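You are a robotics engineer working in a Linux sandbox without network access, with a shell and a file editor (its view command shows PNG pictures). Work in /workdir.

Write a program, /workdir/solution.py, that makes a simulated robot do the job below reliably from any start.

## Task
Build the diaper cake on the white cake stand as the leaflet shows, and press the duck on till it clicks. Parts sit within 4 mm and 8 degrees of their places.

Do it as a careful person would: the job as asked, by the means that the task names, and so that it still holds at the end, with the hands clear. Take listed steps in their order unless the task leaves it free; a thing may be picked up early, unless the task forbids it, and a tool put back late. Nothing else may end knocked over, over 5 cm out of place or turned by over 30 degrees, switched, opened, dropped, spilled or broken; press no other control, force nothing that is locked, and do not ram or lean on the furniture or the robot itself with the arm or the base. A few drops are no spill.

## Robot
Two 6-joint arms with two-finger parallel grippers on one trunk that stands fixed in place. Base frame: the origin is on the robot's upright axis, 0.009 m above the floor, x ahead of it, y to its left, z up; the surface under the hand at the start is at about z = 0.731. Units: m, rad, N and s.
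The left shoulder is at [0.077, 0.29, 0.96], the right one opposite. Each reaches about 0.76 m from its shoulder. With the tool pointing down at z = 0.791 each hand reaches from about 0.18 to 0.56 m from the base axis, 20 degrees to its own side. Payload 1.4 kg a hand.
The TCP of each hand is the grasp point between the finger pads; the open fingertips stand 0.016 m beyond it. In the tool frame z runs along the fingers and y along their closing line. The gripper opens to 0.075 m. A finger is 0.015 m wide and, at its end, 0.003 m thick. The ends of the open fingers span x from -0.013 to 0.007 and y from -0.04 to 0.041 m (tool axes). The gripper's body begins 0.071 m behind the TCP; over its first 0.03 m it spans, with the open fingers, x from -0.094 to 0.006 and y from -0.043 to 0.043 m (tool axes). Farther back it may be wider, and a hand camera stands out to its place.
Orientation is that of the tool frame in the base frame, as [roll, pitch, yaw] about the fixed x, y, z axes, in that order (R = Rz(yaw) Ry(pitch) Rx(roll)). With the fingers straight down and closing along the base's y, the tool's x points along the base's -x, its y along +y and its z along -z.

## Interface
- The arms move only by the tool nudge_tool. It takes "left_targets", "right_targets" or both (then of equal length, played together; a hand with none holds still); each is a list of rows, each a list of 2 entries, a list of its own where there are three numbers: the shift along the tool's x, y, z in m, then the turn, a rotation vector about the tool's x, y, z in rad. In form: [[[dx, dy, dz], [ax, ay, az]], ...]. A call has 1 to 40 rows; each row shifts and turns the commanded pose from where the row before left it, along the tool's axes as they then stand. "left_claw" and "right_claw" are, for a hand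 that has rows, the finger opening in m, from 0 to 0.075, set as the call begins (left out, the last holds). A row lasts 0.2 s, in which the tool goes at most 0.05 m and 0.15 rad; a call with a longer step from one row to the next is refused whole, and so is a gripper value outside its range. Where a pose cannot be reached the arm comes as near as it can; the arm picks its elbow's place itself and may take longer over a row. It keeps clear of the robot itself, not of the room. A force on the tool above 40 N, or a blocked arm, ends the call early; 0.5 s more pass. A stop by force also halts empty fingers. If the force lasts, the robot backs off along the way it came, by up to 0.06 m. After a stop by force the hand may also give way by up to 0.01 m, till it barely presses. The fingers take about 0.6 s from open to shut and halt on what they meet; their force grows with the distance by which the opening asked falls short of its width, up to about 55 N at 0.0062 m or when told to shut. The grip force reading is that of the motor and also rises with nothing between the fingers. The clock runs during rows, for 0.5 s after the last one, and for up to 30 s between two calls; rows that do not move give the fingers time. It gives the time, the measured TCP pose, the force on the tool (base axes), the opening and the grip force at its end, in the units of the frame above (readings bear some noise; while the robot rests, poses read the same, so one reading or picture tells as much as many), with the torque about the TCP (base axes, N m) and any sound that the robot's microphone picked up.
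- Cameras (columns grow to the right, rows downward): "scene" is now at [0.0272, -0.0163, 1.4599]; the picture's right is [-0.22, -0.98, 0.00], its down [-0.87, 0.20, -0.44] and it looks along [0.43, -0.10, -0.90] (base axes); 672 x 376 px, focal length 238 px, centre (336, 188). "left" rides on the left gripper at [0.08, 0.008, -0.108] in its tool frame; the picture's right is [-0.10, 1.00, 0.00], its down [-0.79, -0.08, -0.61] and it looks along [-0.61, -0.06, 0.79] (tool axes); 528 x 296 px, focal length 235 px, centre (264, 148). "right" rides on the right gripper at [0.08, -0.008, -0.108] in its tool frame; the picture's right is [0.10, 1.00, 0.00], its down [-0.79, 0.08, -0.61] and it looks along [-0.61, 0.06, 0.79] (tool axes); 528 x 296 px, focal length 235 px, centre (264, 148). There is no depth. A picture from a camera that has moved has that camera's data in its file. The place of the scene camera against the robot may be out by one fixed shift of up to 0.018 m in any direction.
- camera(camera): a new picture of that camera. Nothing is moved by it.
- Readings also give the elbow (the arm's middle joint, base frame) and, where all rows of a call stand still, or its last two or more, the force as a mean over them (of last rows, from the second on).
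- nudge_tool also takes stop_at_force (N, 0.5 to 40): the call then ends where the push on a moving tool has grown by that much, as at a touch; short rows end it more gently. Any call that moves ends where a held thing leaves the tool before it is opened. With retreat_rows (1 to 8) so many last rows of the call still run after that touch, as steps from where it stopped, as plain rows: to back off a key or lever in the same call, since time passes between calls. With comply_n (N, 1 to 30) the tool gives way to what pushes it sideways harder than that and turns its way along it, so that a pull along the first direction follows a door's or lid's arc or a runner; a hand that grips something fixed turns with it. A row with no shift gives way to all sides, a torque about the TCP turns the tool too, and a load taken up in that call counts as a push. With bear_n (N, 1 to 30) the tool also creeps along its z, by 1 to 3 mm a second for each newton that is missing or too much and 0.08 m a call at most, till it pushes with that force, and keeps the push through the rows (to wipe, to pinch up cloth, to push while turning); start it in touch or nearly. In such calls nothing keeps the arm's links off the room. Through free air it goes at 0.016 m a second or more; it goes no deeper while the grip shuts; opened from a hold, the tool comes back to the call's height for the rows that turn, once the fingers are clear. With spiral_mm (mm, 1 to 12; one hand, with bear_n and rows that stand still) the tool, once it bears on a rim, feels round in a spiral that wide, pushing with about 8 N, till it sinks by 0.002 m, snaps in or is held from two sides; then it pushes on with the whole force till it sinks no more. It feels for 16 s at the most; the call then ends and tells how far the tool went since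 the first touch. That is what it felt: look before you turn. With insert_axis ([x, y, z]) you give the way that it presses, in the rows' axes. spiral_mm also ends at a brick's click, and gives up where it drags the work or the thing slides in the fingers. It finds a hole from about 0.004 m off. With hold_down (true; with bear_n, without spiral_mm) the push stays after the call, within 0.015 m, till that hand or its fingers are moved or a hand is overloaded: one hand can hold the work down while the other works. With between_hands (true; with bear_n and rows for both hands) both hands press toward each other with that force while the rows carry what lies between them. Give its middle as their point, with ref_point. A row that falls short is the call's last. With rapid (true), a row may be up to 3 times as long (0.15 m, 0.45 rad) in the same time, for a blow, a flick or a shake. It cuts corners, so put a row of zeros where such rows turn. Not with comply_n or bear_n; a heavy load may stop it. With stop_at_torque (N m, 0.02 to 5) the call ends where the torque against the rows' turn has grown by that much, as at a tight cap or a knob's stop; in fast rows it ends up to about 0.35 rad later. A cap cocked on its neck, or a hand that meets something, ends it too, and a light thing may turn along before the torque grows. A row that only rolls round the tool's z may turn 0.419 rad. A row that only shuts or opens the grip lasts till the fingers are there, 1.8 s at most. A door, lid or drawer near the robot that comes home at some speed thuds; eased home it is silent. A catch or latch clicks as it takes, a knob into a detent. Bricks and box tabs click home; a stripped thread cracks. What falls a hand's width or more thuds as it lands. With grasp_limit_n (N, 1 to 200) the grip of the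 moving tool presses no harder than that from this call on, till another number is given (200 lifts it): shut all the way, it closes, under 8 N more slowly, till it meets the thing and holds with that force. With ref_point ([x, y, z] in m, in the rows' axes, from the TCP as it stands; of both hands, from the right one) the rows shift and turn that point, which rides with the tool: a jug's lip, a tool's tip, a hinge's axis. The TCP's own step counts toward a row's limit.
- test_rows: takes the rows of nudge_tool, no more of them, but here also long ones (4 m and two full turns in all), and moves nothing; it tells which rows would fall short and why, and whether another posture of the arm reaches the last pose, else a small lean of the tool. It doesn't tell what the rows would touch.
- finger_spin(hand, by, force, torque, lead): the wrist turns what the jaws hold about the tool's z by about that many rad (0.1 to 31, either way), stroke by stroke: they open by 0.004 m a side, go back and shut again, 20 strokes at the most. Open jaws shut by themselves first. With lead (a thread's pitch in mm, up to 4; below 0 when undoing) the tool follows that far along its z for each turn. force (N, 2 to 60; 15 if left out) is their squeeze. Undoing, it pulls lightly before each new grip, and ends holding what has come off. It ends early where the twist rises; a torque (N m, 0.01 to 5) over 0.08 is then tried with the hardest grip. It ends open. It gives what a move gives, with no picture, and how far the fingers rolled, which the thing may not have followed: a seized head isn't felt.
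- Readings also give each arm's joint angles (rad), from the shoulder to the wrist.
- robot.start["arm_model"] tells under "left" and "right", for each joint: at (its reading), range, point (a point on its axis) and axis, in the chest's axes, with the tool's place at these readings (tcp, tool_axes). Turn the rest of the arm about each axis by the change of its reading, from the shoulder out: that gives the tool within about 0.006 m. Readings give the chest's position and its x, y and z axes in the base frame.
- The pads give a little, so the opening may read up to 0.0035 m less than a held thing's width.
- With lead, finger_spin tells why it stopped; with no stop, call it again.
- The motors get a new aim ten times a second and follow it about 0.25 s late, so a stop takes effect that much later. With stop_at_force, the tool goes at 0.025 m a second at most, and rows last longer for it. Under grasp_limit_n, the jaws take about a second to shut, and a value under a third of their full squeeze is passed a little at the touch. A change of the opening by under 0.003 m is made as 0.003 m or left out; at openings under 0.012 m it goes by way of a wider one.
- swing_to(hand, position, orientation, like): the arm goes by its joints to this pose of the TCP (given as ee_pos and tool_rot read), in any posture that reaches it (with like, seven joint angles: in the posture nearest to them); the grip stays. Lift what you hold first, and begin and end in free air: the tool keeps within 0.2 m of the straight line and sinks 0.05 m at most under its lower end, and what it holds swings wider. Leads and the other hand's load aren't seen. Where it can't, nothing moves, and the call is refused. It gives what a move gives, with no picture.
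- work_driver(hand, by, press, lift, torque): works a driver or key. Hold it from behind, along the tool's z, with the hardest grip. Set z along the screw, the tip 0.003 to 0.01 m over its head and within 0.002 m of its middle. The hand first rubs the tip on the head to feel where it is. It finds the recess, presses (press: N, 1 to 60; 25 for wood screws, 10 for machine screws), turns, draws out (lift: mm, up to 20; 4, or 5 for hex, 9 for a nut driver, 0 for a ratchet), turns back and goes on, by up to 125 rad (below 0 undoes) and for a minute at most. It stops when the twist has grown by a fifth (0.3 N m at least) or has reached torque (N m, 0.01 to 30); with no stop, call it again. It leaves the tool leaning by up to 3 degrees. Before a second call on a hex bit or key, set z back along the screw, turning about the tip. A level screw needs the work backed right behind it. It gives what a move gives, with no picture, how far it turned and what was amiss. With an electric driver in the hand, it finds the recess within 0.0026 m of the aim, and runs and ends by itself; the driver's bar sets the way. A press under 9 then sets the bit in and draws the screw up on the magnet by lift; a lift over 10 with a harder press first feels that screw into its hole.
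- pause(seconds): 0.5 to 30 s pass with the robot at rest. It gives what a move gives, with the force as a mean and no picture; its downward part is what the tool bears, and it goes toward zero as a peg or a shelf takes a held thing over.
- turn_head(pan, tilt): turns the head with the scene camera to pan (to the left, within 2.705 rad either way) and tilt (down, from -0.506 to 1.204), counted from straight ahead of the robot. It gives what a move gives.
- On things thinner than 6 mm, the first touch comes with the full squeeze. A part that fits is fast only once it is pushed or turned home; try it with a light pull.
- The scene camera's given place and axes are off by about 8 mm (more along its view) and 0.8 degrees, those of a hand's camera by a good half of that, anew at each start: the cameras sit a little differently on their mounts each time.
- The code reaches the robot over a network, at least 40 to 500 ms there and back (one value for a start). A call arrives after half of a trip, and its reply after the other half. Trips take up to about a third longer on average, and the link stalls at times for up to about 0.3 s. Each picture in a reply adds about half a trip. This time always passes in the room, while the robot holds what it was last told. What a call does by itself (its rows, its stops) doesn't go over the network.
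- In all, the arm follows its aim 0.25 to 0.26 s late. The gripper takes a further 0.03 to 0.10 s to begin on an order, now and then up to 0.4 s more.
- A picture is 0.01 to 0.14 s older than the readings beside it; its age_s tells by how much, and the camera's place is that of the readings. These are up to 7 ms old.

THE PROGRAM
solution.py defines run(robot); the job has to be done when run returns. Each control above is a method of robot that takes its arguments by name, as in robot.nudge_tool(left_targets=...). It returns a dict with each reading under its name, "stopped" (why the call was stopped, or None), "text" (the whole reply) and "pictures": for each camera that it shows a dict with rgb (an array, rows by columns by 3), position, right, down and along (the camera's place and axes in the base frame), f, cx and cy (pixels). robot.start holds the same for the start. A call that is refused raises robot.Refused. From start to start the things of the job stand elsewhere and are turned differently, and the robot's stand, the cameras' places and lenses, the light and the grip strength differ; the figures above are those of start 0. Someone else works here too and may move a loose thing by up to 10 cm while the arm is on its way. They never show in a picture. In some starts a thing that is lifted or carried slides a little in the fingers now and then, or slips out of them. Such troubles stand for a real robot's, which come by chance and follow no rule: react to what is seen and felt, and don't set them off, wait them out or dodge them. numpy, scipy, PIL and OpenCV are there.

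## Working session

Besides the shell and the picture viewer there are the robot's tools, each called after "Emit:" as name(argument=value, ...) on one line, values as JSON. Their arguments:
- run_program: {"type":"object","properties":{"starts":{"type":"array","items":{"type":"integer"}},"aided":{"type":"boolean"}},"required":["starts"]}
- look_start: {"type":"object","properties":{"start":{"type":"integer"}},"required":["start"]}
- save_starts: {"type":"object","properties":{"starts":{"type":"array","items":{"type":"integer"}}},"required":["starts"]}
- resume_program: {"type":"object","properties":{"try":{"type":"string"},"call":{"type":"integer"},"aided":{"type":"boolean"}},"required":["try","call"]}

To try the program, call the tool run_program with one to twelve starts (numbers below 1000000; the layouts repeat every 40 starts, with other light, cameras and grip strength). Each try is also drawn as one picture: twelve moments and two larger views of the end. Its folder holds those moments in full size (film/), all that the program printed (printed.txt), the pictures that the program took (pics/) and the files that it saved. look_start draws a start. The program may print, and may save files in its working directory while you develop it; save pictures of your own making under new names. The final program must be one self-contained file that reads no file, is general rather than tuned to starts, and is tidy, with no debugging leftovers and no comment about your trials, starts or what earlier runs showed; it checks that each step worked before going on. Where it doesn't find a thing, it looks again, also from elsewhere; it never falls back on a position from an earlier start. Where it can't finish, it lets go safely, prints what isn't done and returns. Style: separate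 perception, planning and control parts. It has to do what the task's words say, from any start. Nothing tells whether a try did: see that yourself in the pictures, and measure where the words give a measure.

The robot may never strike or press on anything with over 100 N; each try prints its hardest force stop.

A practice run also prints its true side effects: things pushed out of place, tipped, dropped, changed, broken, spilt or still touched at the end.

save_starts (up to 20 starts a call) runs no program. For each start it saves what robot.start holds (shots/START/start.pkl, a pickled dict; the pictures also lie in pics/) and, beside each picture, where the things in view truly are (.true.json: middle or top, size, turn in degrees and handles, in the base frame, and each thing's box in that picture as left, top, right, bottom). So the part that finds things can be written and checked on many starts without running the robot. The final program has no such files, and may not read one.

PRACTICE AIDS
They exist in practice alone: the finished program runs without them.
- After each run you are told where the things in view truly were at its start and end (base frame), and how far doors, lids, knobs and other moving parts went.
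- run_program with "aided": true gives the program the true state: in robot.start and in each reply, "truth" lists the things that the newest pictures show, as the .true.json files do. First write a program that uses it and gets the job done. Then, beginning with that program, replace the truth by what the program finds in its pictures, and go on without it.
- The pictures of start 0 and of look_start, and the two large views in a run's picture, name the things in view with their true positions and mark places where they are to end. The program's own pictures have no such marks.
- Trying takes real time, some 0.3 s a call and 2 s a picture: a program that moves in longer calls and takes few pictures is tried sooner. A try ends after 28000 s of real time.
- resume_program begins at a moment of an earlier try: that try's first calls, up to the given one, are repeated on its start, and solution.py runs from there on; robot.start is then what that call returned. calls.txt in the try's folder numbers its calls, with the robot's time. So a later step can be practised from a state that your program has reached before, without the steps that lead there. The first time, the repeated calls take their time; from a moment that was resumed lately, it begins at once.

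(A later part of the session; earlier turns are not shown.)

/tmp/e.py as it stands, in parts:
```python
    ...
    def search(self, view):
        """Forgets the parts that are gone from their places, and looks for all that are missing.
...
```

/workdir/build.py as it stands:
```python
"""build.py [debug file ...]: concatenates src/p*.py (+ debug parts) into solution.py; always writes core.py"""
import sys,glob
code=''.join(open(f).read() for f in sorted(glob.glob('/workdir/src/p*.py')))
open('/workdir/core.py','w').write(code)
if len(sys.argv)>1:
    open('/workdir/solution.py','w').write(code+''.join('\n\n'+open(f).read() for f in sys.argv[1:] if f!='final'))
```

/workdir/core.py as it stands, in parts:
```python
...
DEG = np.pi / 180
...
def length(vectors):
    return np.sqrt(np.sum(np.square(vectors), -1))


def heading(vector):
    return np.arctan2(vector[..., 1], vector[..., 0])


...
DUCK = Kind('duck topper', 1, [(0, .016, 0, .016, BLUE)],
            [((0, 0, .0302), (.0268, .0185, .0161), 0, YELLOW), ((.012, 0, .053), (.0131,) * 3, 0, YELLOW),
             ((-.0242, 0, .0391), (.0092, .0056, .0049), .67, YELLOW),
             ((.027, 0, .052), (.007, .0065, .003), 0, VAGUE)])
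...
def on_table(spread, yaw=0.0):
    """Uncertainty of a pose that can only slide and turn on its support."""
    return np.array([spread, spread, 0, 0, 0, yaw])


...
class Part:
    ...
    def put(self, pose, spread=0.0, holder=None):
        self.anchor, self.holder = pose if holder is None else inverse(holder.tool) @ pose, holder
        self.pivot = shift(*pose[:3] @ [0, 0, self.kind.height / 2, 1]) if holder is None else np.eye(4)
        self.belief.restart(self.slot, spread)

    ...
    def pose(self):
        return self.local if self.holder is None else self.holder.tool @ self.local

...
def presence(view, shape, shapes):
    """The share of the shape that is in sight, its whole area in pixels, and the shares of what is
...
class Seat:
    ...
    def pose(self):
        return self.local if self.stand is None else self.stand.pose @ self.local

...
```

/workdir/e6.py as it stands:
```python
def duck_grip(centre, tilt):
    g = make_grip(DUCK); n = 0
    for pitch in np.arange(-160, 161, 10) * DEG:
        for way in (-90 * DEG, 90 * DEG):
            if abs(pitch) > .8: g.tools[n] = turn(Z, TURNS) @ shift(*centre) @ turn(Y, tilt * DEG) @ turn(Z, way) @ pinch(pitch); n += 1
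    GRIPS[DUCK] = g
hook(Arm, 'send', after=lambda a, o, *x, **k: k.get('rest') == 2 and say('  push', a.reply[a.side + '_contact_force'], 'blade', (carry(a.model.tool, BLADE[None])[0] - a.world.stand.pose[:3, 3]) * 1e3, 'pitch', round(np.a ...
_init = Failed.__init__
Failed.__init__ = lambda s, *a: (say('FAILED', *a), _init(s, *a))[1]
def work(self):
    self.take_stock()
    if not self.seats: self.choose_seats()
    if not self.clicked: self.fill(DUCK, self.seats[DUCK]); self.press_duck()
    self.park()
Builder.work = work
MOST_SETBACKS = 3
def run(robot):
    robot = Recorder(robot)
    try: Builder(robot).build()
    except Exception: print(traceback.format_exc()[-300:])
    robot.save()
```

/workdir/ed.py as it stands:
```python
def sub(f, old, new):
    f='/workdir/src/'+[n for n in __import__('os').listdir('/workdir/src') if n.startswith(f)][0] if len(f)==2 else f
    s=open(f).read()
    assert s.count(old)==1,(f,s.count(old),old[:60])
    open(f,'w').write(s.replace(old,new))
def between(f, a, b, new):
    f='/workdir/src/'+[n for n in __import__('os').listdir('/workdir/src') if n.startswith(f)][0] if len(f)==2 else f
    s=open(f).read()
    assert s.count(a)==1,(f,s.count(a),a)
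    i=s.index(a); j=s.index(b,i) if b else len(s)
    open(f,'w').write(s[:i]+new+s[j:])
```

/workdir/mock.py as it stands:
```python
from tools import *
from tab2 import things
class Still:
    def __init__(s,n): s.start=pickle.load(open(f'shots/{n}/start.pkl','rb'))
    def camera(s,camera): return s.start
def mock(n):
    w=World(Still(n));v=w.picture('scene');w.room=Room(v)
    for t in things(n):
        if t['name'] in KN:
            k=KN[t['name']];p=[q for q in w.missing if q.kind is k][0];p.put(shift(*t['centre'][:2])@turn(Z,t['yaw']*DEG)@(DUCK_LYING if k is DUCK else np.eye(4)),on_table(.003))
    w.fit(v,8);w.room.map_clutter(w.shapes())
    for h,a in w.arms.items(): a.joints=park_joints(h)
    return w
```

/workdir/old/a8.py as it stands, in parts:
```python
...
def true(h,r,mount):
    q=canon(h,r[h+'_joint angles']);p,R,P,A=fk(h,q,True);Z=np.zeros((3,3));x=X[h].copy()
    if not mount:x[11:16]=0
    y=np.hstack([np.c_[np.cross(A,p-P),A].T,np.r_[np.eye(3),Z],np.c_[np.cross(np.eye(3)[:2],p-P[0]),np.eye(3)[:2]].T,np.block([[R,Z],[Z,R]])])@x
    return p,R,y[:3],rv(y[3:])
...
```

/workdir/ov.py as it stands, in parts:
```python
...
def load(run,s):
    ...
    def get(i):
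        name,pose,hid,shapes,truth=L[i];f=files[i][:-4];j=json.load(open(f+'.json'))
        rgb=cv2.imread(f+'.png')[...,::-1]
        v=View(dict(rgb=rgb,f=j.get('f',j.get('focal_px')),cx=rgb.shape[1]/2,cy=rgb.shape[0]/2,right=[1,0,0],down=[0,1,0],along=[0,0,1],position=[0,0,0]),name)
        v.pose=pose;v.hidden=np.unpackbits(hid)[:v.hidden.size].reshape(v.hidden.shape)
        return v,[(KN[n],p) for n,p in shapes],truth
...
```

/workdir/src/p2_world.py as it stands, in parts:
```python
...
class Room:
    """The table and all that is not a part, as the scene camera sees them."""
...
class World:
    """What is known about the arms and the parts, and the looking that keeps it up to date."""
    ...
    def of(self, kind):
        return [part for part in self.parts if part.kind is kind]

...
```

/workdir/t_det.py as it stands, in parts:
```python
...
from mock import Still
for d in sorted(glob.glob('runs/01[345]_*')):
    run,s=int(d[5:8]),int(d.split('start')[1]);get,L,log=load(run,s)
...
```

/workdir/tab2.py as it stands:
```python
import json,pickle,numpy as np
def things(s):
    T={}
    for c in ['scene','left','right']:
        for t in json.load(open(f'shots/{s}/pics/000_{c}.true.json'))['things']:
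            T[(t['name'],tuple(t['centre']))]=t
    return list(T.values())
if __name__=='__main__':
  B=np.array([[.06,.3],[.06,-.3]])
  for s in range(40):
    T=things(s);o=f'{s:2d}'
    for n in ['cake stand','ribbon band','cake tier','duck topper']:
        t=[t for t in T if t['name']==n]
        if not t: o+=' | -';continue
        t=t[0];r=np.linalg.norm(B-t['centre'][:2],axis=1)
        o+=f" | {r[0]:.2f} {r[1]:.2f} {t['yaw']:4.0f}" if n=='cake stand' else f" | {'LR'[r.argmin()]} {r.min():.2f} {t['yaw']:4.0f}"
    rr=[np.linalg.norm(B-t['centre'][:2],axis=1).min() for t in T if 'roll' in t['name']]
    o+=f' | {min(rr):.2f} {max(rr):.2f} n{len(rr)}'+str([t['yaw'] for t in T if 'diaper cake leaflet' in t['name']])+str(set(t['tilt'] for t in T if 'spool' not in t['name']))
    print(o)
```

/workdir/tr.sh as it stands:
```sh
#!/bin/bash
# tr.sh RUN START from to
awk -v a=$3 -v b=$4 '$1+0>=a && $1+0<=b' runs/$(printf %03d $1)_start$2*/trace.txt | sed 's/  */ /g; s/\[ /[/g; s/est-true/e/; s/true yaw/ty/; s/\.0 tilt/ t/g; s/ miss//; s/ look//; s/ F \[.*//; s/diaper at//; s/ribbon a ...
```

```bash
cd /workdir && rm -f e.py && python build.py && cat > t_det2.py <<'EOF'
from ov import *
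from mock import Still
for d in sorted(glob.glob('runs/01[345]_*')):
    run,s=int(d[5:8]),int(d.split('start')[1]);get,L,log=load(run,s);n=0
    v0=get(min(L))[0];v0.told_pose=v0.pose
    w=World(Still(s));w.room=Room(v0);t0=time.time();h=w.search(v0);print(run,s,[p.kind.name for p in w.missing],np.round(h,2).tolist(),round(time.time()-t0))
    for i in L:
        if L[i][0]=='scene' or n>2: continue
        v,sh,T=get(i);D=[x for x in sh if x[0] is DUCK]
        if not D or D[0][1][2,3]>.035 or presence(v,D[0],sh)[0]<.9 or length(v.eye-D[0][1][:3,3])>.45: continue
        n+=1;v.told_pose=v.pose;v.name='x';w=World(Still(s));w.room=Room(v0);w.belief.cov*=.01
        for k,P in sh:
            if k is not DUCK: [q for q in w.missing if q.kind is k][0].put(P,on_table(.002))
        sh_=[];b=w.bears_out;w.bears_out=lambda *a:(sh_.append(round(b(*a),2)),sh_[-1])[1]
        t0=time.time();w.search(v);t=[t for t in T if t['name']==DUCK.name]
        print('   ',i,f'dist {length(v.eye-D[0][1][:3,3]):.2f}',np.array(sh_),[f"e {length(p.middle-(D[0][1]@[0,0,.033,1])[:3]):.3f} zy {p.pose[2,1]:.1f} yaw {heading(p.pose[:3,0])/DEG:.0f}/{t and t[0]['yaw']}" for p in w.of(DUCK)],round(time.time()-t0))
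EOF
python t_det2.py
```

```text
13 32 ['duck topper'] [[0.41, -0.37], [0.5, 0.67]] 3
    18 dist 0.45 [1.   0.68 0.32] ['e 0.000 zy 1.0 yaw 150/150.0'] 2
    20 dist 0.36 [1.   0.48 0.31] ['e 0.000 zy 1.0 yaw 151/150.0'] 1
    236 dist 0.37 [0.93 0.54 0.24] ['e 0.002 zy 1.0 yaw 150/150.0'] 1
13 33 ['duck topper'] [[0.37, -0.48], [0.48, 0.6], [0.79, 0.19]] 1
14 31 ['duck topper'] [[0.45, -0.42], [0.51, 0.64], [0.8, 0.15]] 2
    18 dist 0.43 [1.   0.71 0.38] ['e 0.000 zy 1.0 yaw 1/0.0'] 1
    20 dist 0.38 [1.   0.46 0.35] ['e 0.001 zy 1.0 yaw 1/0.0'] 1
    24 dist 0.18 [1.   0.36 0.26] ['e 0.000 zy 1.0 yaw 1/0.0'] 1
14 32 ['duck topper'] [[0.41, -0.37], [0.5, 0.67]] 1
    18 dist 0.44 [0.99 0.41 0.32] ['e 0.000 zy 1.0 yaw 150/150.0'] 2
    20 dist 0.36 [0.99 0.45 0.33] ['e 0.000 zy 1.0 yaw 150/150.0'] 1
    24 dist 0.19 [0.99 0.38 0.27] ['e 0.000 zy 1.0 yaw 150/150.0'] 1
14 33 ['duck topper'] [[0.37, -0.48], [0.46, 0.59], [0.79, 0.18]] 2
14 38 ['duck topper'] [[0.38, -0.19], [0.5, 0.68]] 2
    18 dist 0.39 [0.99 0.47 0.4 ] ['e 0.000 zy 1.0 yaw -179/-180.0'] 1
    20 dist 0.39 [0.99 0.65 0.43] ['e 0.001 zy 1.0 yaw -179/-180.0'] 2
    91 dist 0.44 [0.95 0.42 0.32] ['e 0.002 zy 1.0 yaw -179/-180.0'] 2
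15 0 ['duck topper'] [[0.29, -0.31], [0.37, 0.6], [0.75, 0.09]] 1
    20 dist 0.38 [0.99 0.4  0.29] ['e 0.000 zy 1.0 yaw -27/-27.0'] 1
    24 dist 0.19 [0.96 0.39 0.18] ['e 0.000 zy 1.0 yaw -27/-27.0'] 1
    45 dist 0.18 [0.99 0.37 0.34] ['e 0.000 zy 1.0 yaw -60/-60.0'] 1
15 1 ['duck topper'] [[0.37, -0.26], [0.45, 0.64], [0.84, 0.18]] 1
    18 dist 0.38 [1.   0.59 0.39] ['e 0.000 zy 1.0 yaw 59/59.0'] 1
    20 dist 0.41 [0.99 0.49 0.4 ] ['e 0.000 zy 1.0 yaw 58/59.0'] 1
15 2 ['duck topper', 'terry roll', 'diaper roll'] [[0.37, -0.16], [0.34, -0.39], [0.55, 0.54], [0.75, -0.16], [0.17, -0.63], [0.68, 0.51]] 3
    18 dist 0.39 [1.   0.43 0.4 ] ['e 0.000 zy 1.0 yaw 91/90.0'] 1
    20 dist 0.37 [1.   0.5  0.37] ['e 0.000 zy 1.0 yaw 91/90.0'] 1
    23 dist 0.34 [1.   0.68 0.42] ['e 0.000 zy 1.0 yaw 91/90.0'] 1
15 3 ['duck topper', 'terry roll'] [[0.49, -0.47], [0.56, -0.41], [0.34, 0.6]] 2
    20 dist 0.40 [1.   0.75 0.22] ['e 0.001 zy 1.0 yaw 60/60.0'] 2
15 4 ['duck topper'] [[0.6, -0.59], [0.54, 0.52], [0.88, 0.09]] 1
    24 dist 0.19 [0.93 0.62 0.21] ['e 0.000 zy 1.0 yaw -171/-172.0'] 1
    45 dist 0.18 [0.9  0.58 0.18] ['e 0.000 zy 1.0 yaw -109/-110.0'] 2
    48 dist 0.20 [0.99 0.39 0.16] ['e 0.000 zy 1.0 yaw -110/-110.0'] 1
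15 5 ['duck topper'] [[0.49, -0.14], [0.45, 0.77], [0.83, 0.27]] 2
```

```bash
cd /workdir && python build.py dbg.py e6.py
```

```text
(no output)
```

Emit:
run_program(starts=[0,1,2,3,4,5], aided=true)

```text
start 0: the program ran to its end; ended at 337 s after 163 calls; force stops 0; side effects: none; picture: runs/016_start0/film.png
truly, at the start (base frame, m): cake stand middle [0.416, -0.068, 0.836], turned -81.0 degrees; ribbon band middle [0.392, 0.151, 0.754], turned -72.0 degrees; cake tier middle [0.602, -0.319, 0.753], turned -108.0 degrees; diaper roll middle [0.563, 0.052, 0.773], turned 46.0 degrees; diaper roll middle [0.219, -0.057, 0.773], turned 58.0 degrees; diaper roll middle [0.251, 0.181, 0.773], turned 180.0 degrees; diaper roll middle [0.223, 0.286, 0.773], turned 176.0 degrees; diaper roll middle [0.22, 0.025, 0.773], turned -163.0 degrees; diaper roll middle [0.466, 0.333, 0.773], turned -98.0 degrees; diaper roll middle [0.332, 0.39, 0.773], turned -73.0 degrees; terry roll middle [0.379, -0.459, 0.773], turned -146.0 degrees; terry roll middle [0.424, -0.327, 0.773], turned 55.0 degrees; terry roll middle [0.388, -0.564, 0.773], turned -34.0 degrees; terry roll middle [0.287, -0.418, 0.773], turned 24.0 degrees; duck topper middle [0.296, -0.32, 0.747], turned -27.0 degrees; diaper cake leaflet middle [0.726, 0.135, 0.863], turned -82.0 degrees
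truly, at the end (base frame, m): cake stand middle [0.415, -0.068, 0.836], turned -81.0 degrees; ribbon band middle [0.392, 0.151, 0.754], turned -72.0 degrees; cake tier middle [0.602, -0.319, 0.753], turned -108.0 degrees; diaper roll middle [0.563, 0.052, 0.773], turned 46.0 degrees; diaper roll middle [0.219, -0.057, 0.773], turned 58.0 degrees; diaper roll middle [0.251, 0.181, 0.773], turned 180.0 degrees; diaper roll middle [0.223, 0.286, 0.773], turned 176.0 degrees; diaper roll middle [0.22, 0.025, 0.773], turned -163.0 degrees; diaper roll middle [0.466, 0.333, 0.773], turned -98.0 degrees; diaper roll middle [0.332, 0.39, 0.773], turned -73.0 degrees; terry roll middle [0.379, -0.459, 0.773], turned -146.0 degrees; terry roll middle [0.424, -0.327, 0.773], turned 55.0 degrees; terry roll middle [0.388, -0.564, 0.773], turned -34.0 degrees; terry roll middle [0.287, -0.418, 0.773], turned 24.0 degrees; duck topper middle [0.415, -0.067, 0.963], turned 107.0 degrees; diaper cake leaflet middle [0.726, 0.135, 0.863], turned -82.0 degrees
Setback: the duck has not clicked
Setback: the duck has not clicked
Setback: the duck has not clicked

start 1: the program ran to its end; ended at 265 s after 90 calls; force stops 0; side effects: cake duck on the floor; picture: runs/016_start1/film.png
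truly, at the start (base frame, m): cake stand middle [0.56, -0.016, 0.842], turned -72.0 degrees; ribbon band middle [0.591, 0.233, 0.759], turned -90.0 degrees; cake tier middle [0.649, -0.324, 0.758], turned -20.0 degrees; diaper roll middle [0.445, 0.155, 0.779], turned -96.0 degrees; diaper roll middle [0.378, 0.317, 0.779], turned 145.0 degrees; diaper roll middle [0.385, -0.158, 0.779], turned 137.0 degrees; diaper roll middle [0.342, 0.113, 0.779], turned -92.0 degrees; diaper roll middle [0.513, 0.386, 0.779], turned -113.0 degrees; diaper roll middle [0.389, 0.049, 0.779], turned -21.0 degrees; diaper roll middle [0.357, 0.199, 0.779], turned -138.0 degrees; terry roll middle [0.434, -0.399, 0.779], turned -80.0 degrees; terry roll middle [0.549, -0.193, 0.779], turned 36.0 degrees; terry roll middle [0.477, -0.228, 0.779], turned 88.0 degrees; terry roll middle [0.46, -0.299, 0.779], turned -87.0 degrees; duck topper middle [0.383, -0.255, 0.753], turned 59.0 degrees
truly, at the end (base frame, m): cake stand middle [0.56, -0.016, 0.842], turned -72.0 degrees; ribbon band middle [0.591, 0.233, 0.759], turned -90.0 degrees; cake tier middle [0.649, -0.324, 0.758], turned -20.0 degrees; diaper roll middle [0.445, 0.155, 0.779], turned -96.0 degrees; diaper roll middle [0.378, 0.317, 0.779], turned 145.0 degrees; diaper roll middle [0.385, -0.158, 0.779], turned 137.0 degrees; diaper roll middle [0.342, 0.113, 0.779], turned -92.0 degrees; diaper roll middle [0.513, 0.386, 0.779], turned -113.0 degrees; diaper roll middle [0.389, 0.049, 0.779], turned -21.0 degrees; diaper roll middle [0.357, 0.199, 0.779], turned -138.0 degrees; terry roll middle [0.434, -0.399, 0.779], turned -80.0 degrees; terry roll middle [0.549, -0.193, 0.779], turned 36.0 degrees; terry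 roll middle [0.477, -0.228, 0.779], turned 88.0 degrees; terry roll middle [0.46, -0.299, 0.779], turned -87.0 degrees; wide purple spool middle [0.341, 0.615, 0.771], turned 8.0 degrees; narrow yellow spool middle [0.466, 0.626, 0.771], turned 8.0 degrees
Setback: the duck topper has slipped out of the fingers
Setback: a duck topper is not to be seen
Setback: a duck topper is not to be seen

start 2: the program ran to its end; ended at 452 s after 231 calls; force stops 0; side effects: none; picture: runs/016_start2/film.png
truly, at the start (base frame, m): cake stand middle [0.536, -0.124, 0.838], turned -98.0 degrees; ribbon band middle [0.672, 0.167, 0.756], turned -37.0 degrees; cake tier middle [0.5, -0.376, 0.755], turned -120.0 degrees; diaper roll middle [0.519, 0.045, 0.776], turned 26.0 degrees; diaper roll middle [0.397, 0.013, 0.776], turned 48.0 degrees; diaper roll middle [0.314, -0.105, 0.776], turned -141.0 degrees; diaper roll middle [0.41, 0.13, 0.776], turned -107.0 degrees; diaper roll middle [0.535, 0.238, 0.776], turned -149.0 degrees; diaper roll middle [0.706, 0.004, 0.776], turned -58.0 degrees; diaper roll middle [0.478, 0.307, 0.776], turned -95.0 degrees; terry roll middle [0.513, -0.566, 0.776], turned -12.0 degrees; terry roll middle [0.318, -0.285, 0.776], turned 165.0 degrees; terry roll middle [0.375, -0.149, 0.776], turned 176.0 degrees; terry roll middle [0.247, -0.497, 0.776], turned -2.0 degrees; duck topper middle [0.351, -0.395, 0.75], turned 90.0 degrees; wide purple spool middle [0.56, 0.522, 0.768], turned -13.0 degrees
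truly, at the end (base frame, m): cake stand middle [0.537, -0.126, 0.838], turned -98.0 degrees; ribbon band middle [0.672, 0.167, 0.756], turned -37.0 degrees; cake tier middle [0.5, -0.376, 0.755], turned -120.0 degrees; diaper roll middle [0.519, 0.045, 0.776], turned 26.0 degrees; diaper roll middle [0.397, 0.013, 0.776], turned 48.0 degrees; diaper roll middle [0.314, -0.105, 0.776], turned -141.0 degrees; diaper roll middle [0.41, 0.13, 0.776], turned -107.0 degrees; diaper roll middle [0.535, 0.238, 0.776], turned -149.0 degrees; diaper roll middle [0.706, 0.004, 0.776], turned -58.0 degrees; diaper roll middle [0.478, 0.307, 0.776], turned -95.0 degrees; terry roll middle [0.513, -0.566, 0.776], turned -12.0 degrees; terry roll middle [0.318, -0.285, 0.776], turned 165.0 degrees; terry roll middle [0.375, -0.149, 0.776], turned 176.0 degrees; terry roll middle [0.247, -0.497, 0.776], turned -2.0 degrees; duck topper middle [0.537, -0.125, 0.965], turned 87.0 degrees; diaper cake leaflet middle [0.869, 0.011, 0.866], turned -103.0 degrees
Setback: the duck has not clicked
Setback: the duck has not clicked
Setback: the duck has not clicked

start 3: the program ran to its end; ended at 272 s after 135 calls; force stops 0; side effects: none; picture: runs/016_start3/film.png
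truly, at the start (base frame, m): cake stand middle [0.466, -0.084, 0.847], turned -77.0 degrees; ribbon band middle [0.492, 0.135, 0.765], turned 94.0 degrees; cake tier middle [0.596, -0.261, 0.764], turned -88.0 degrees; diaper roll middle [0.638, -0.012, 0.785], turned 37.0 degrees; diaper roll middle [0.311, -0.049, 0.785], turned 80.0 degrees; diaper roll middle [0.345, -0.18, 0.785], turned 107.0 degrees; diaper roll middle [0.318, 0.232, 0.785], turned -12.0 degrees; diaper roll middle [0.278, 0.122, 0.785], turned -97.0 degrees; diaper roll middle [0.404, 0.267, 0.785], turned -125.0 degrees; diaper roll middle [0.224, 0.241, 0.785], turned -162.0 degrees; terry roll middle [0.648, -0.414, 0.785], turned -175.0 degrees; terry roll middle [0.414, -0.383, 0.785], turned -165.0 degrees; terry roll middle [0.445, -0.555, 0.785], turned -68.0 degrees; terry roll middle [0.466, -0.453, 0.785], turned -132.0 degrees; duck topper middle [0.561, -0.432, 0.759], turned 60.0 degrees
truly, at the end (base frame, m): cake stand middle [0.466, -0.084, 0.847], turned -77.0 degrees; ribbon band middle [0.492, 0.135, 0.765], turned 94.0 degrees; cake tier middle [0.596, -0.261, 0.764], turned -88.0 degrees; diaper roll middle [0.638, -0.012, 0.785], turned 37.0 degrees; diaper roll middle [0.311, -0.049, 0.785], turned 80.0 degrees; diaper roll middle [0.345, -0.18, 0.785], turned 107.0 degrees; diaper roll middle [0.318, 0.232, 0.785], turned -12.0 degrees; diaper roll middle [0.278, 0.122, 0.785], turned -97.0 degrees; diaper roll middle [0.404, 0.267, 0.785], turned -125.0 degrees; diaper roll middle [0.224, 0.241, 0.785], turned -162.0 degrees; terry roll middle [0.648, -0.415, 0.785], turned -175.0 degrees; terry roll middle [0.414, -0.383, 0.785], turned -165.0 degrees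; terry roll middle [0.445, -0.555, 0.785], turned -68.0 degrees; terry roll middle [0.466, -0.453, 0.785], turned -132.0 degrees; duck topper middle [0.467, -0.083, 0.975], turned 41.0 degrees
Setback: the fingers did not get round the duck topper
Setback: the duck has not clicked
Setback: the duck has not clicked

start 4: the program ran to its end; ended at 318 s after 166 calls; force stops 0; side effects: none; picture: runs/016_start4/film.png
truly, at the start (base frame, m): cake stand middle [0.59, -0.182, 0.85], turned 97.0 degrees; ribbon band middle [0.599, 0.073, 0.767], turned 134.0 degrees; cake tier middle [0.603, -0.434, 0.766], turned 2.0 degrees; diaper roll middle [0.402, -0.193, 0.787], turned -180.0 degrees; diaper roll middle [0.627, 0.24, 0.787], turned 159.0 degrees; diaper roll middle [0.367, 0.029, 0.787], turned 177.0 degrees; diaper roll middle [0.355, 0.269, 0.787], turned 168.0 degrees; diaper roll middle [0.634, 0.325, 0.787], turned -178.0 degrees; diaper roll middle [0.511, 0.256, 0.787], turned -156.0 degrees; diaper roll middle [0.334, 0.113, 0.787], turned 83.0 degrees; terry roll middle [0.492, -0.484, 0.787], turned 136.0 degrees; terry roll middle [0.358, -0.341, 0.787], turned 126.0 degrees; terry roll middle [0.44, -0.375, 0.787], turned -156.0 degrees; terry roll middle [0.401, -0.505, 0.787], turned -132.0 degrees; duck topper middle [0.601, -0.586, 0.761], turned -172.0 degrees; wide purple spool middle [0.416, 0.504, 0.779], turned 2.0 degrees
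truly, at the end (base frame, m): cake stand middle [0.59, -0.182, 0.85], turned 97.0 degrees; ribbon band middle [0.599, 0.073, 0.767], turned 134.0 degrees; cake tier middle [0.603, -0.434, 0.766], turned 2.0 degrees; diaper roll middle [0.402, -0.193, 0.787], turned -180.0 degrees; diaper roll middle [0.627, 0.24, 0.787], turned 159.0 degrees; diaper roll middle [0.367, 0.029, 0.787], turned 177.0 degrees; diaper roll middle [0.355, 0.269, 0.787], turned 168.0 degrees; diaper roll middle [0.634, 0.325, 0.787], turned -178.0 degrees; diaper roll middle [0.511, 0.256, 0.787], turned -156.0 degrees; diaper roll middle [0.334, 0.113, 0.787], turned 83.0 degrees; terry roll middle [0.492, -0.484, 0.787], turned 136.0 degrees; terry roll middle [0.358, -0.341, 0.787], turned 126.0 degrees; terry roll middle [0.44, -0.375, 0.787], turned -156.0 degrees; terry roll middle [0.401, -0.505, 0.787], turned -132.0 degrees; duck topper middle [0.59, -0.181, 0.977], turned 95.0 degrees
Setback: the duck topper cannot be set down as it is held
Setback: the duck has not clicked
Setback: the duck has not clicked

start 5: the program ran to its end; ended at 260 s after 130 calls; force stops 0; side effects: none; picture: runs/016_start5/film.png
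truly, at the start (base frame, m): cake stand middle [0.507, 0.084, 0.845], turned -84.0 degrees; ribbon band middle [0.577, 0.336, 0.763], turned 5.0 degrees; cake tier middle [0.659, -0.145, 0.762], turned 159.0 degrees; diaper roll middle [0.438, 0.248, 0.782], turned -80.0 degrees; diaper roll middle [0.358, 0.043, 0.782], turned 176.0 degrees; diaper roll middle [0.532, 0.466, 0.782], turned -163.0 degrees; diaper roll middle [0.325, 0.188, 0.782], turned -169.0 degrees; diaper roll middle [0.354, 0.321, 0.782], turned 81.0 degrees; diaper roll middle [0.316, 0.456, 0.782], turned -109.0 degrees; diaper roll middle [0.39, 0.508, 0.782], turned -26.0 degrees; terry roll middle [0.668, 0.046, 0.782], turned 24.0 degrees; terry roll middle [0.389, -0.162, 0.782], turned 39.0 degrees; terry roll middle [0.514, -0.291, 0.782], turned 51.0 degrees; terry roll middle [0.35, 0.118, 0.782], turned -25.0 degrees; duck topper middle [0.5, -0.15, 0.756], turned -62.0 degrees
truly, at the end (base frame, m): cake stand middle [0.507, 0.084, 0.845], turned -84.0 degrees; ribbon band middle [0.577, 0.336, 0.763], turned 5.0 degrees; cake tier middle [0.659, -0.145, 0.762], turned 159.0 degrees; diaper roll middle [0.438, 0.248, 0.782], turned -80.0 degrees; diaper roll middle [0.358, 0.043, 0.782], turned 176.0 degrees; diaper roll middle [0.532, 0.466, 0.782], turned -163.0 degrees; diaper roll middle [0.325, 0.188, 0.782], turned -169.0 degrees; diaper roll middle [0.354, 0.321, 0.782], turned 81.0 degrees; diaper roll middle [0.316, 0.456, 0.782], turned -109.0 degrees; diaper roll middle [0.39, 0.508, 0.782], turned -26.0 degrees; terry roll middle [0.668, 0.046, 0.782], turned 24.0 degrees; terry roll middle [0.389, -0.162, 0.782], turned 39.0 degrees; terry roll middle [0.514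, -0.291, 0.782], turned 51.0 degrees; terry roll middle [0.35, 0.118, 0.782], turned -25.0 degrees; duck topper middle [0.507, 0.084, 0.972], turned 68.0 degrees; diaper cake leaflet middle [0.812, 0.299, 0.873], turned -87.0 degrees
Setback: the duck has not clicked
Setback: the duck has not clicked
Setback: the duck has not clicked
```

```bash
cd /workdir; for s in 0 5; do echo == $s; grep -n -m14 "push" runs/016_start$s/trace.txt | sed 's/  */ /g' | cut -c1-150; done; grep -h '!!' runs/016_*/trace.txt | cut -c1-200 | head
```

```text
== 0
76:99 push [0.2, 0.4, 5.0] blade [ 3.4 -9.8 241.5] pitch 90.0 aim [ -1.2 18.6 31.6 106.2 4.8 -2.1]
77:100 push [0.6, 0.4, 7.6] blade [ 3.1 -9.6 240.6] pitch 90.0 aim [ -2.9 29.9 44.6 173. 1.4 -1.9]
78:101 push [0.5, 1.7, 10.1] blade [ 2.1 -10.8 238. ] pitch 89.8 aim [ 0.5 43.2 50.7 240.5 8.1 -3.5]
80:102 push [1.5, 1.8, 11.2] blade [ 1.9 -9.5 236.1] pitch 89.7 aim [ -0.2 50.6 65.5 306.7 11.7 -4.6]
81:103 push [2.0, 0.5, 13.1] blade [ 0.5 -10.3 233. ] pitch 88.9 aim [ -0.2 68.4 75.9 356.5 13. -4.9]
82:104 push [1.9, 2.4, 16.5] blade [ 0.5 -10.4 228.3] pitch 88.2 aim [ 0.3 74.3 91.6 411.6 12.8 -5.8]
97:124 push [0.5, 1.4, 6.3] blade [ 4.3 -10.5 242.2] pitch 90.4 aim [-4. 41.5 22.4 70.7 -7.4 -9.7]
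98:125 push [-0.1, 1.0, 8.6] blade [ 4.1 -11. 241.5] pitch 90.4 aim [ -3.2 56.7 35.4 108.4 -6.4 -10.2]
99:126 push [0.3, 1.3, 11.4] blade [ 3.9 -11.1 240.8] pitch 90.4 aim [ -2.8 73.5 48. 141.2 -5.7 -8.7]
100:127 push [0.5, 1.3, 15.8] blade [ 3.7 -11.3 239.5] pitch 90.4 aim [ -2.5 88.5 58.7 180.4 -7.1 -13.7]
101:128 push [0.7, 0.7, 17.2] blade [ 3.5 -11.3 238.8] pitch 90.4 aim [ -2.3 105.7 69.8 215.4 -6.6 -12.1]
102:129 push [0.2, 1.6, 19.5] blade [ 2.9 -10.5 236.3] pitch 90.2 aim [ -2. 122.6 77.6 245.3 -7.1 -12.7]
103:130 push [-0.1, 1.2, 22.5] blade [ 3. -10.8 233.5] pitch 90.1 aim [ -2.2 134.6 89.5 281.4 -10. -16.9]
104:131 push [-0.2, -0.8, 24.2] blade [ 3.2 -10.6 230.1] pitch 89.9 aim [ -2.8 145.8 101.9 314.4 -10.2 -18.7]
== 5
45:71 push [-0.1, -0.5, 6.7] blade [ -4.2 -11.2 241.4] pitch 90.5 aim [ 2.7 33. 24.2 121. -1.5 -6.3]
46:72 push [0.0, 0.2, 7.2] blade [ -4.7 -11.7 240.7] pitch 90.4 aim [ 3.6 50.8 38.9 184.6 -2.1 -6.4]
47:73 push [-0.6, 0.5, 10.4] blade [ -4.9 -11.5 238.1] pitch 90.0 aim [ 3.6 65.8 53.2 246.4 -1.7 -7.3]
49:74 push [-0.2, -0.1, 13.4] blade [ -5.1 -11.7 236.3] pitch 89.8 aim [ 3.8 81.2 68.5 309. -1.2 -3.7]
50:75 push [-1.1, 0.3, 17.1] blade [ -6.4 -10.5 232. ] pitch 89.5 aim [ 2.7 93.1 74. 384.8 -1.8 -5.2]
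65:96 push [-2.7, -0.5, 6.7] blade [ -3.7 -10.7 240.1] pitch 90.3 aim [-3.5 44.5 24.9 73. -4.9 6.8]
66:97 push [-1.8, -0.5, 9.3] blade [ -3.8 -10.4 239.1] pitch 90.2 aim [ -3.3 64.3 37.7 104.5 -5.7 -1. ]
67:98 push [-0.3, 0.3, 11.4] blade [ -4. -9.9 238. ] pitch 90.2 aim [ -3.8 82.2 50.1 143.3 -7.3 -2.7]
68:99 push [-0.9, -0.7, 14.3] blade [ -4.3 -9.5 236. ] pitch 90.2 aim [ -4. 100. 56.7 191.1 -5.6 -3.5]
69:100 push [-1.2, -0.4, 16.4] blade [ -4.3 -8.9 234.8] pitch 90.2 aim [ -4.2 117.7 70.8 226.1 -5.9 -3.4]
70:101 push [-1.9, -2.6, 20.2] blade [ -4.8 -8.8 232.5] pitch 90.1 aim [ -4.7 135.7 80.6 262.2 -8.4 -10.3]
71:102 push [-1.7, -1.1, 21.8] blade [ -5.2 -9.1 230.4] pitch 90.0 aim [ -4.4 155.2 88.4 299.3 -6.1 -6.7]
72:103 push [-3.8, -1.9, 24.6] blade [ -5.2 -8.5 223.9] pitch 89.8 aim [ -4.7 163. 101.2 337.7 -5.3 -6.1]
87:121 push [1.1, 0.2, 6.0] blade [ -4.8 -11.1 240.1] pitch 83.9 aim [ 4.2 34.7 28.9 112.8 -1.2 4.7]
102    !! {'heard': 'snap'}
34    !! {'stopped': 'stopped in row 7 (right hand): the held thing left the tool; the commanded pose is now the measured one', 'heard': 'thud, thud', 'stopped in row 7 (right hand)': 'the held thing 
35    !! {'heard': 'thud'}
176    !! {'heard': 'snap'}
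105    !! {'heard': 'snap'}
135    !! {'heard': 'snap'}
74    !! {'heard': 'snap'}
```

```bash
cd /workdir && ./tr.sh 16 1 22 62
```

```text
23 right all 385 0.95 
23 right all 0 0.00 
23 PICK right duck topper [375. -257. 17.] pitch 20 q [0.1 0.4 2.3 0.2 -0.2 -0.7] t=129 cpu=34
25 scene all 762 0.98 part 14 1.00  [-180.7 -239.5 16.9] yaw 59 tilt 105.9 e [-3.7 -0.5 0.9] ty 59 t 107
26 right all 674 0.96 part 150 0.91  [-180.5 -240.5 16.9] yaw 59 tilt 105.9 e [-3.5 -1.5 0.9] ty 59 t 107
27 glide [-0.7 -1.7 0.6] z 50
28 settle [0.5 1.2 -0.2]
29 glide [-1.9 0.4 0. ] z 22
30 settle [-0.6 -0.7 0.9]
31 grip (0, 20) 0.066 15.9
32 glide [-4. 0.1 -2.7] z 53
33 right all 481 0.90 part 136 0.98  [-184.6 -241. 43. ] yaw 60 tilt 109.8 e [-2.6 -2. -0. ] ty 59 t 107
33 PLACE table [410. -461. 26.] yaw 0
34 !! {'stopped': 'stopped in row 7 (right hand): the held thing left the tool; the commanded pose is now the measured one', 'heard': 'thud, thud', 'stopped in row 7 (rig
34 FAILED the duck topper has slipped out of the fingers
35 !! {'heard': 'thud'}
36 scene all 0 0.00 
38 left all 33 0.85 
38 left all 0 0.00 
40 left all 64 0.59 
40 left all 0 0.00 
42 left all 88 1.00 
42 left all 0 0.00 
45 right all 142 0.97 
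45 right all 0 0.00 
47 right all 371 0.93 
47 right all 0 0.00 
50 left all 574 0.91 
50 left all 0 0.00 
52 left all 120 1.00 
52 left all 0 0.00 
55 right all 76 0.67 
55 right all 0 0.00 
57 right all 311 0.87 
57 right all 0 0.00 
60 left all 424 0.94 
60 left all 0 0.00 
62 left all 7 1.00 
62 left all 0 0.00 
62 FAILED a duck topper is not to be seen
```

```bash
cd /workdir && python - <<'EOF'
import pickle,glob
for s in (0,2,3,4,5):
    log,looks=pickle.load(open(f'runs/016_start{s}/log.pkl','rb'))
    last=None;out=[]
    for i,(n,kw,o) in enumerate(log):
        if o.get('heard'): out.append(f"<{i+1} {o['heard']} F {o['left_contact_force']} {o['right_contact_force']}>")
        T={t['name']:t for t in o.get('truth') or []}
        if 'duck topper' in T and 'cake stand' in T and T['duck topper']['centre'][2]>.9:
            d=T['duck topper'];c=(round(d['centre'][2]-T['cake stand']['centre'][2],4),d['yaw'],d['tilt'])
            if c!=last: out.append(f'{i+1}:{c}')
            last=c
    print(s,' '.join(out))
print([o['text'] for n,kw,o in log if o.get('heard')][0][-400:]); print(d, T['cake stand'])
EOF
```

```text
0 51:(0.147, 109.0, 13) 52:(0.157, 112.0, 2) 57:(0.141, 112.0, 1) 60:(0.142, 112.0, 1) 61:(0.143, 112.0, 1) 63:(0.138, 112.0, 1) 64:(0.135, 112.0, 1) 65:(0.136, 112.0, 1) 66:(0.135, 112.0, 2) 67:(0.13, 112.0, 4) 71:(0.134, 111.0, 4) 74:(0.142, 108.0, 2) 75:(0.143, 108.0, 2) 76:(0.144, 107.0, 2) 77:(0.136, 108.0, 1) 78:(0.128, 108.0, 1) 82:(0.128, 107.0, 0) 101:(0.128, 107.0, 1) <102 snap F [-2.2, 0.9, -0.8] [1.5, 1.8, 11.2]> 102:(0.127, 107.0, 0)
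2 43:(0.187, 92.0, 1) 44:(0.164, 91.0, 1) 49:(0.146, 92.0, 1) 52:(0.144, 92.0, 2) 53:(0.145, 92.0, 2) 54:(0.144, 92.0, 1) 55:(0.147, 92.0, 2) 56:(0.146, 92.0, 2) 57:(0.138, 92.0, 2) 59:(0.137, 92.0, 1) 60:(0.136, 92.0, 1) 61:(0.13, 93.0, 1) 62:(0.13, 93.0, 2) 65:(0.143, 87.0, 3) 68:(0.146, 82.0, 5) 69:(0.146, 83.0, 5) 70:(0.144, 83.0, 6) 71:(0.137, 83.0, 5) 75:(0.129, 76.0, 0) 87:(0.129, 77.0, 2) 88:(0.15, 76.0, 2) 89:(0.151, 76.0, 2) 90:(0.16, 87.0, 4) 95:(0.139, 85.0, 3) 98:(0.141, 85.0, 4) 99:(0.143, 85.0, 4) 100:(0.145, 85.0, 4) 101:(0.14, 85.0, 4) 102:(0.138, 85.0, 4) 103:(0.138, 85.0, 5) 104:(0.129, 85.0, 1) 108:(0.129, 85.0, 0) 123:(0.129, 86.0, 1) 124:(0.157, 86.0, 1) 126:(0.156, 87.0, 4) 131:(0.14, 87.0, 4) 134:(0.146, 86.0, 5) 135:(0.146, 86.0, 4) 136:(0.143, 86.0, 5) 137:(0.137, 86.0, 4) 138:(0.137, 86.0, 5) 139:(0.13, 86.0, 4) 140:(0.13, 86.0, 3) 143:(0.132, 86.0, 3) 146:(0.149, 86.0, 4) 147:(0.145, 86.0, 4) 148:(0.146, 86.0, 3) 149:(0.138, 86.0, 3) 150:(0.136, 86.0, 3) 152:(0.13, 86.0, 3) 153:(0.13, 86.0, 2) 156:(0.129, 87.0, 0) 174:(0.128, 87.0, 0) <176 snap F [-3.9, 3.3, -2.5] [2.1, 0.0, 12.3]> 176:(0.127, 87.0, 0)
3 64:(0.152, 50.0, 19) 65:(0.155, 42.0, 2) 70:(0.141, 41.0, 1) 73:(0.143, 40.0, 1) 74:(0.142, 40.0, 1) 75:(0.145, 41.0, 1) 76:(0.139, 41.0, 1) 77:(0.136, 41.0, 0) 79:(0.129, 41.0, 0) 104:(0.128, 41.0, 1) <105 snap F [-2.0, 2.0, 16.1] [-3.5, -0.4, 0.0]> 105:(0.128, 41.0, 0)
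4 54:(0.197, 40.0, 74) 55:(0.196, 35.0, 73) 80:(0.165, 102.0, 1) 81:(0.156, 102.0, 1) 86:(0.141, 102.0, 1) 89:(0.146, 101.0, 0) 90:(0.141, 101.0, 0) 91:(0.142, 101.0, 0) 92:(0.137, 101.0, 0) 93:(0.134, 101.0, 0) 95:(0.129, 101.0, 3) 99:(0.142, 98.0, 5) 102:(0.143, 96.0, 5) 103:(0.141, 95.0, 4) 104:(0.144, 95.0, 5) 105:(0.141, 96.0, 4) 106:(0.141, 95.0, 4) 107:(0.141, 96.0, 4) 108:(0.144, 95.0, 5) 109:(0.141, 96.0, 5) 110:(0.137, 95.0, 5) 112:(0.135, 95.0, 5) 113:(0.13, 95.0, 4) 117:(0.128, 95.0, 0) 134:(0.127, 95.0, 1) <135 snap F [-3.1, 3.3, -1.6] [-1.7, -1.1, 11.2]> 135:(0.127, 95.0, 0)
5 35:(0.165, 57.0, 20) 36:(0.147, 67.0, 7) 41:(0.139, 68.0, 1) 45:(0.144, 68.0, 1) 46:(0.141, 68.0, 1) 47:(0.143, 68.0, 1) 48:(0.139, 68.0, 1) 49:(0.13, 68.0, 3) 53:(0.128, 68.0, 0) 73:(0.128, 68.0, 1) <74 snap F [-0.2, -0.1, 13.4] [-2.0, -1.2, -2.0]> 74:(0.127, 68.0, 0)
right_moment: [-0.07, 0.03, -0.03]
right_finger_gap: 0.075
right_grip_force: 0.1
right_joint angles: [0.545, 0.237, 0.0, 1.22, 0.956, 1.278, -0.351]
right_elbow: [0.13, -0.258, 1.2169]
left joints allow a turn about the tool's z of: [2.094, -2.094]
chest position: [-0.0002, 0.0, 0.9599]
chest axes: [[1.0, 0.0, 0.0002], [0.0, 1.0, 0.0], [-0.0002, 0.0, 1.0]]
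head pan, tilt: [0.377, 0.99]
heard: snap
{'name': 'duck topper', 'centre': [0.507, 0.084, 0.972], 'size': [0.066, 0.038, 0.066], 'yaw': 68.0, 'tilt': 0, 'foot_top_z': [0.939, 1.005]} {'name': 'cake stand', 'centre': [0.507, 0.084, 0.845], 'size': [0.2, 0.2, 0.21], 'yaw': -84.0, 'tilt': 0, 'foot_top_z': [0.74, 0.95]}
```

View /workdir/runs/016_start5/film.png

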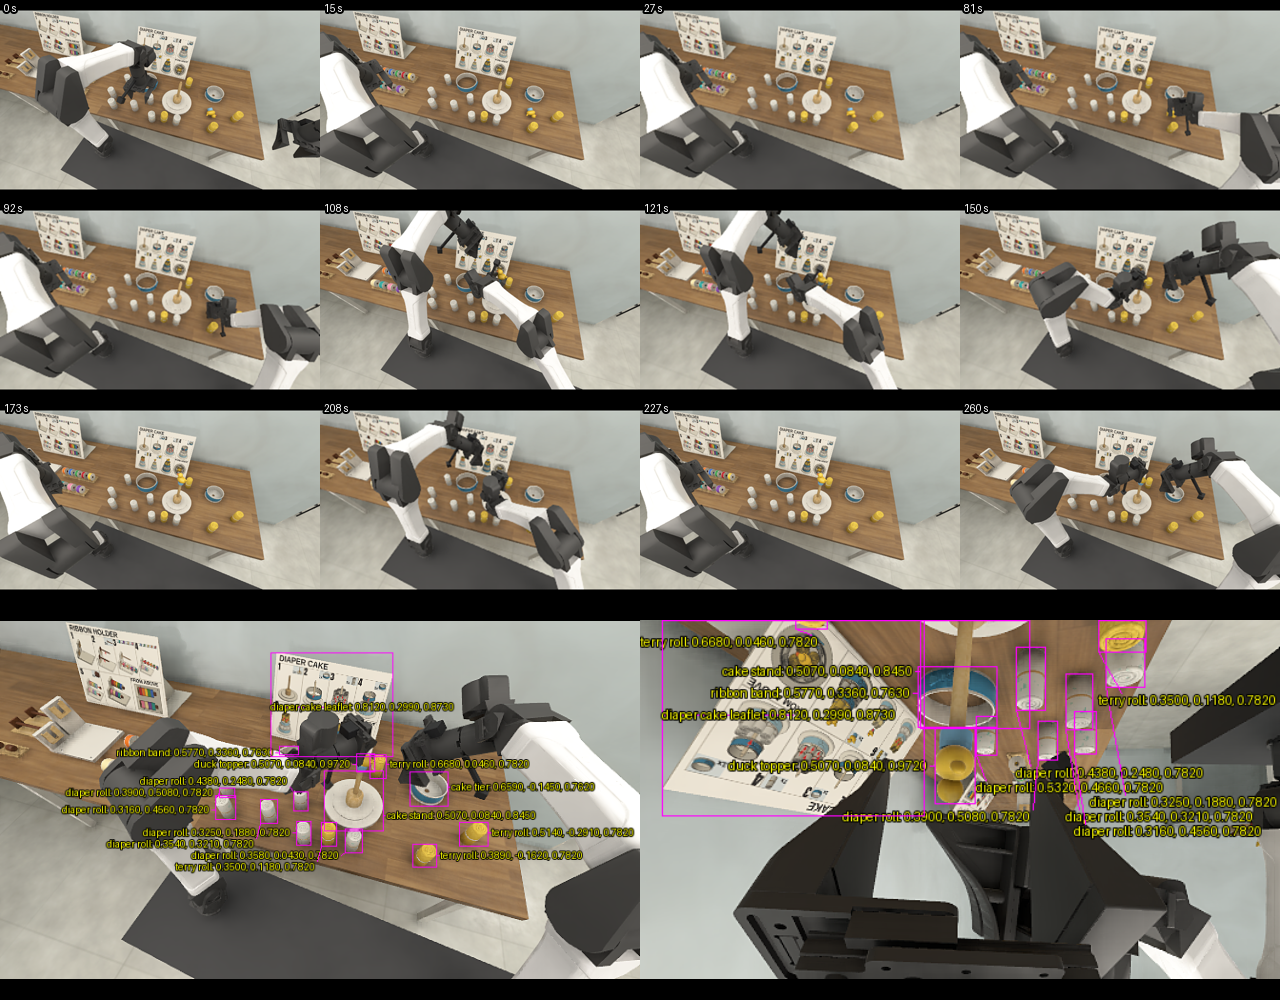

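```bash
cd /workdir && python - <<'EOF'
from tab2 import things
import json
o=[]
for n in range(40):
    T={t['name']:t for t in things(n)}
    o.append((n,T['cake stand']['yaw'],T.get('diaper cake leaflet',{}).get('yaw')))
print(o)
import glob
f=glob.glob('shots/0/pics/*scene*.true.json')[0];j=json.load(open(f));print(str(j)[:900])
EOF
```

```text
[(0, -81.0, -82.0), (1, -72.0, None), (2, -98.0, None), (3, -77.0, None), (4, 97.0, None), (5, -84.0, None), (6, -96.0, None), (7, -177.0, -87.0), (8, -94.0, None), (9, -12.0, None), (10, -18.0, None), (11, 92.0, None), (12, -103.0, None), (13, -100.0, None), (14, -77.0, None), (15, -171.0, None), (16, -58.0, None), (17, -78.0, -70.0), (18, -88.0, None), (19, -84.0, None), (20, -102.0, None), (21, -74.0, None), (22, 168.0, None), (23, 174.0, None), (24, -83.0, None), (25, 80.0, None), (26, -171.0, None), (27, -83.0, None), (28, 116.0, None), (29, -105.0, None), (30, -87.0, None), (31, 95.0, None), (32, -96.0, None), (33, -94.0, None), (34, 86.0, None), (35, -93.0, None), (36, -102.0, None), (37, -11.0, None), (38, -89.0, None), (39, -109.0, None)]
{'time_s': 0.0, 'things': [{'name': 'cake stand', 'centre': [0.416, -0.068, 0.836], 'size': [0.2, 0.2, 0.21], 'yaw': -81.0, 'tilt': 0, 'foot_top_z': [0.731, 0.941], 'box': [295, 140, 353, 205]}, {'name': 'ribbon band', 'centre': [0.392, 0.151, 0.754], 'size': [0.151, 0.157, 0.046], 'yaw': -72.0, 'tilt': 0, 'foot_top_z': [0.731, 0.777], 'box': [233, 170, 284, 218]}, {'name': 'cake tier', 'centre': [0.602, -0.319, 0.753], 'size': [0.12, 0.122, 0.044], 'yaw': -108.0, 'tilt': 0, 'foot_top_z': [0.731, 0.775], 'box': [362, 106, 395, 138]}, {'name': 'diaper roll', 'centre': [0.563, 0.052, 0.773], 'size': [0.042, 0.042, 0.085], 'yaw': 46.0, 'tilt': 0, 'foot_top_z': [0.731, 0.816], 'box': [274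, 132, 290, 155]}, {'name': 'diaper roll', 'centre': [0.219, -0.057, 0.773], 'size': [0.042, 0.042, 0.085], 'yaw': 58.0, 'tilt': 0, 'foot_top_z': [0.731, 0.816], 'box': [325, 218, 340, 239]}, {'name': 'diape
```

View /workdir/start0/pics/000_scene.png

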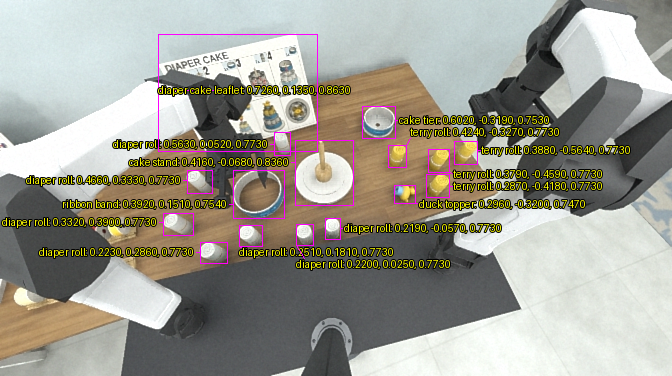

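```bash
cd /workdir && python - <<'EOF'
from ov import *
get,L,log=load(16,1)
np.set_printoptions(precision=3,suppress=True)
for i in range(30,35):
    n,kw,o=log[i]
    if n=='nudge_tool':
        print(i+1,o['time'],o['right_ee_pos'],o['right_tool_rot'],o['right_finger_gap'],o['right_grip_force'],{k:v for k,v in kw.items() if 'targets' not in k})
print(np.array(log[33][1]['right_targets']).reshape(-1,6))
print([t for t in log[33][2].get('truth',[]) if 'duck' in t['name']],[t for t in log[34][2].get('truth',[]) if 'duck' in t['name']])
EOF
python ov.py 16 1 2 1.2 26 33 25 36
```

```text
31 92.4 [0.3794, -0.2515, 0.7601] [-3.128, 0.36, -2.244] 0.066 15.9 {'grasp_limit_n': 20, 'right_claw': 0.0}
32 94.1 [0.3753, -0.2516, 0.7873] [-3.14, 0.347, -2.248] 0.066 16.4 {}
34 96.7 [0.3777, -0.2648, 0.9025] [3.136, 0.333, -2.304] 0.0539 0.0 {}
35 101.2 [0.1804, -0.5098, 1.0496] [3.138, 0.534, 2.089] 0.0 0.1 {}
[[ 0.001  0.002 -0.005 -0.011  0.012  0.004]
 [-0.006  0.    -0.017 -0.     0.     0.   ]
 [-0.009  0.    -0.025 -0.     0.     0.   ]
 [-0.009  0.    -0.025 -0.     0.     0.   ]
 [-0.009  0.    -0.025 -0.     0.     0.   ]
 [ 0.002 -0.012 -0.015  0.022  0.004  0.049]
 [ 0.007 -0.018  0.004  0.029  0.009  0.076]
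 [ 0.006 -0.017 -0.001  0.032  0.005  0.075]
 [ 0.006 -0.017 -0.001  0.032  0.005  0.075]
 [ 0.006 -0.018 -0.     0.032  0.004  0.075]
 [ 0.005 -0.018 -0.     0.032  0.004  0.075]
 [ 0.005 -0.018  0.     0.032  0.004  0.075]
 [ 0.004 -0.019  0.001  0.031  0.003  0.075]
 [ 0.004 -0.019  0.001  0.032  0.003  0.075]
 [ 0.004 -0.019  0.001  0.032  0.003  0.075]
 [ 0.003 -0.02   0.002  0.032  0.003  0.075]
 [ 0.003 -0.02   0.002  0.032  0.002  0.075]
 [ 0.002 -0.02   0.003  0.032  0.002  0.075]
 [ 0.01  -0.01   0.014  0.015  0.014  0.046]
 [ 0.009  0.002  0.025  0.    -0.    -0.   ]
 [ 0.009  0.002  0.025  0.    -0.    -0.   ]
 [ 0.006  0.001  0.017  0.    -0.    -0.   ]
 [ 0.003  0.001  0.007  0.    -0.    -0.   ]
 [ 0.    -0.     0.     0.     0.     0.   ]]
[{'name': 'duck topper', 'centre': [0.212, -0.17, 0.034], 'size': [0.066, 0.038, 0.066], 'yaw': -139.0, 'tilt': 98, 'foot_top_z': [-0.007, 0.076]}] [{'name': 'duck topper', 'centre': [0.256, -0.157, 0.013], 'size': [0.066, 0.038, 0.066], 'yaw': -163.0, 'tilt': 107, 'foot_top_z': [-0.018, 0.044]}]
```

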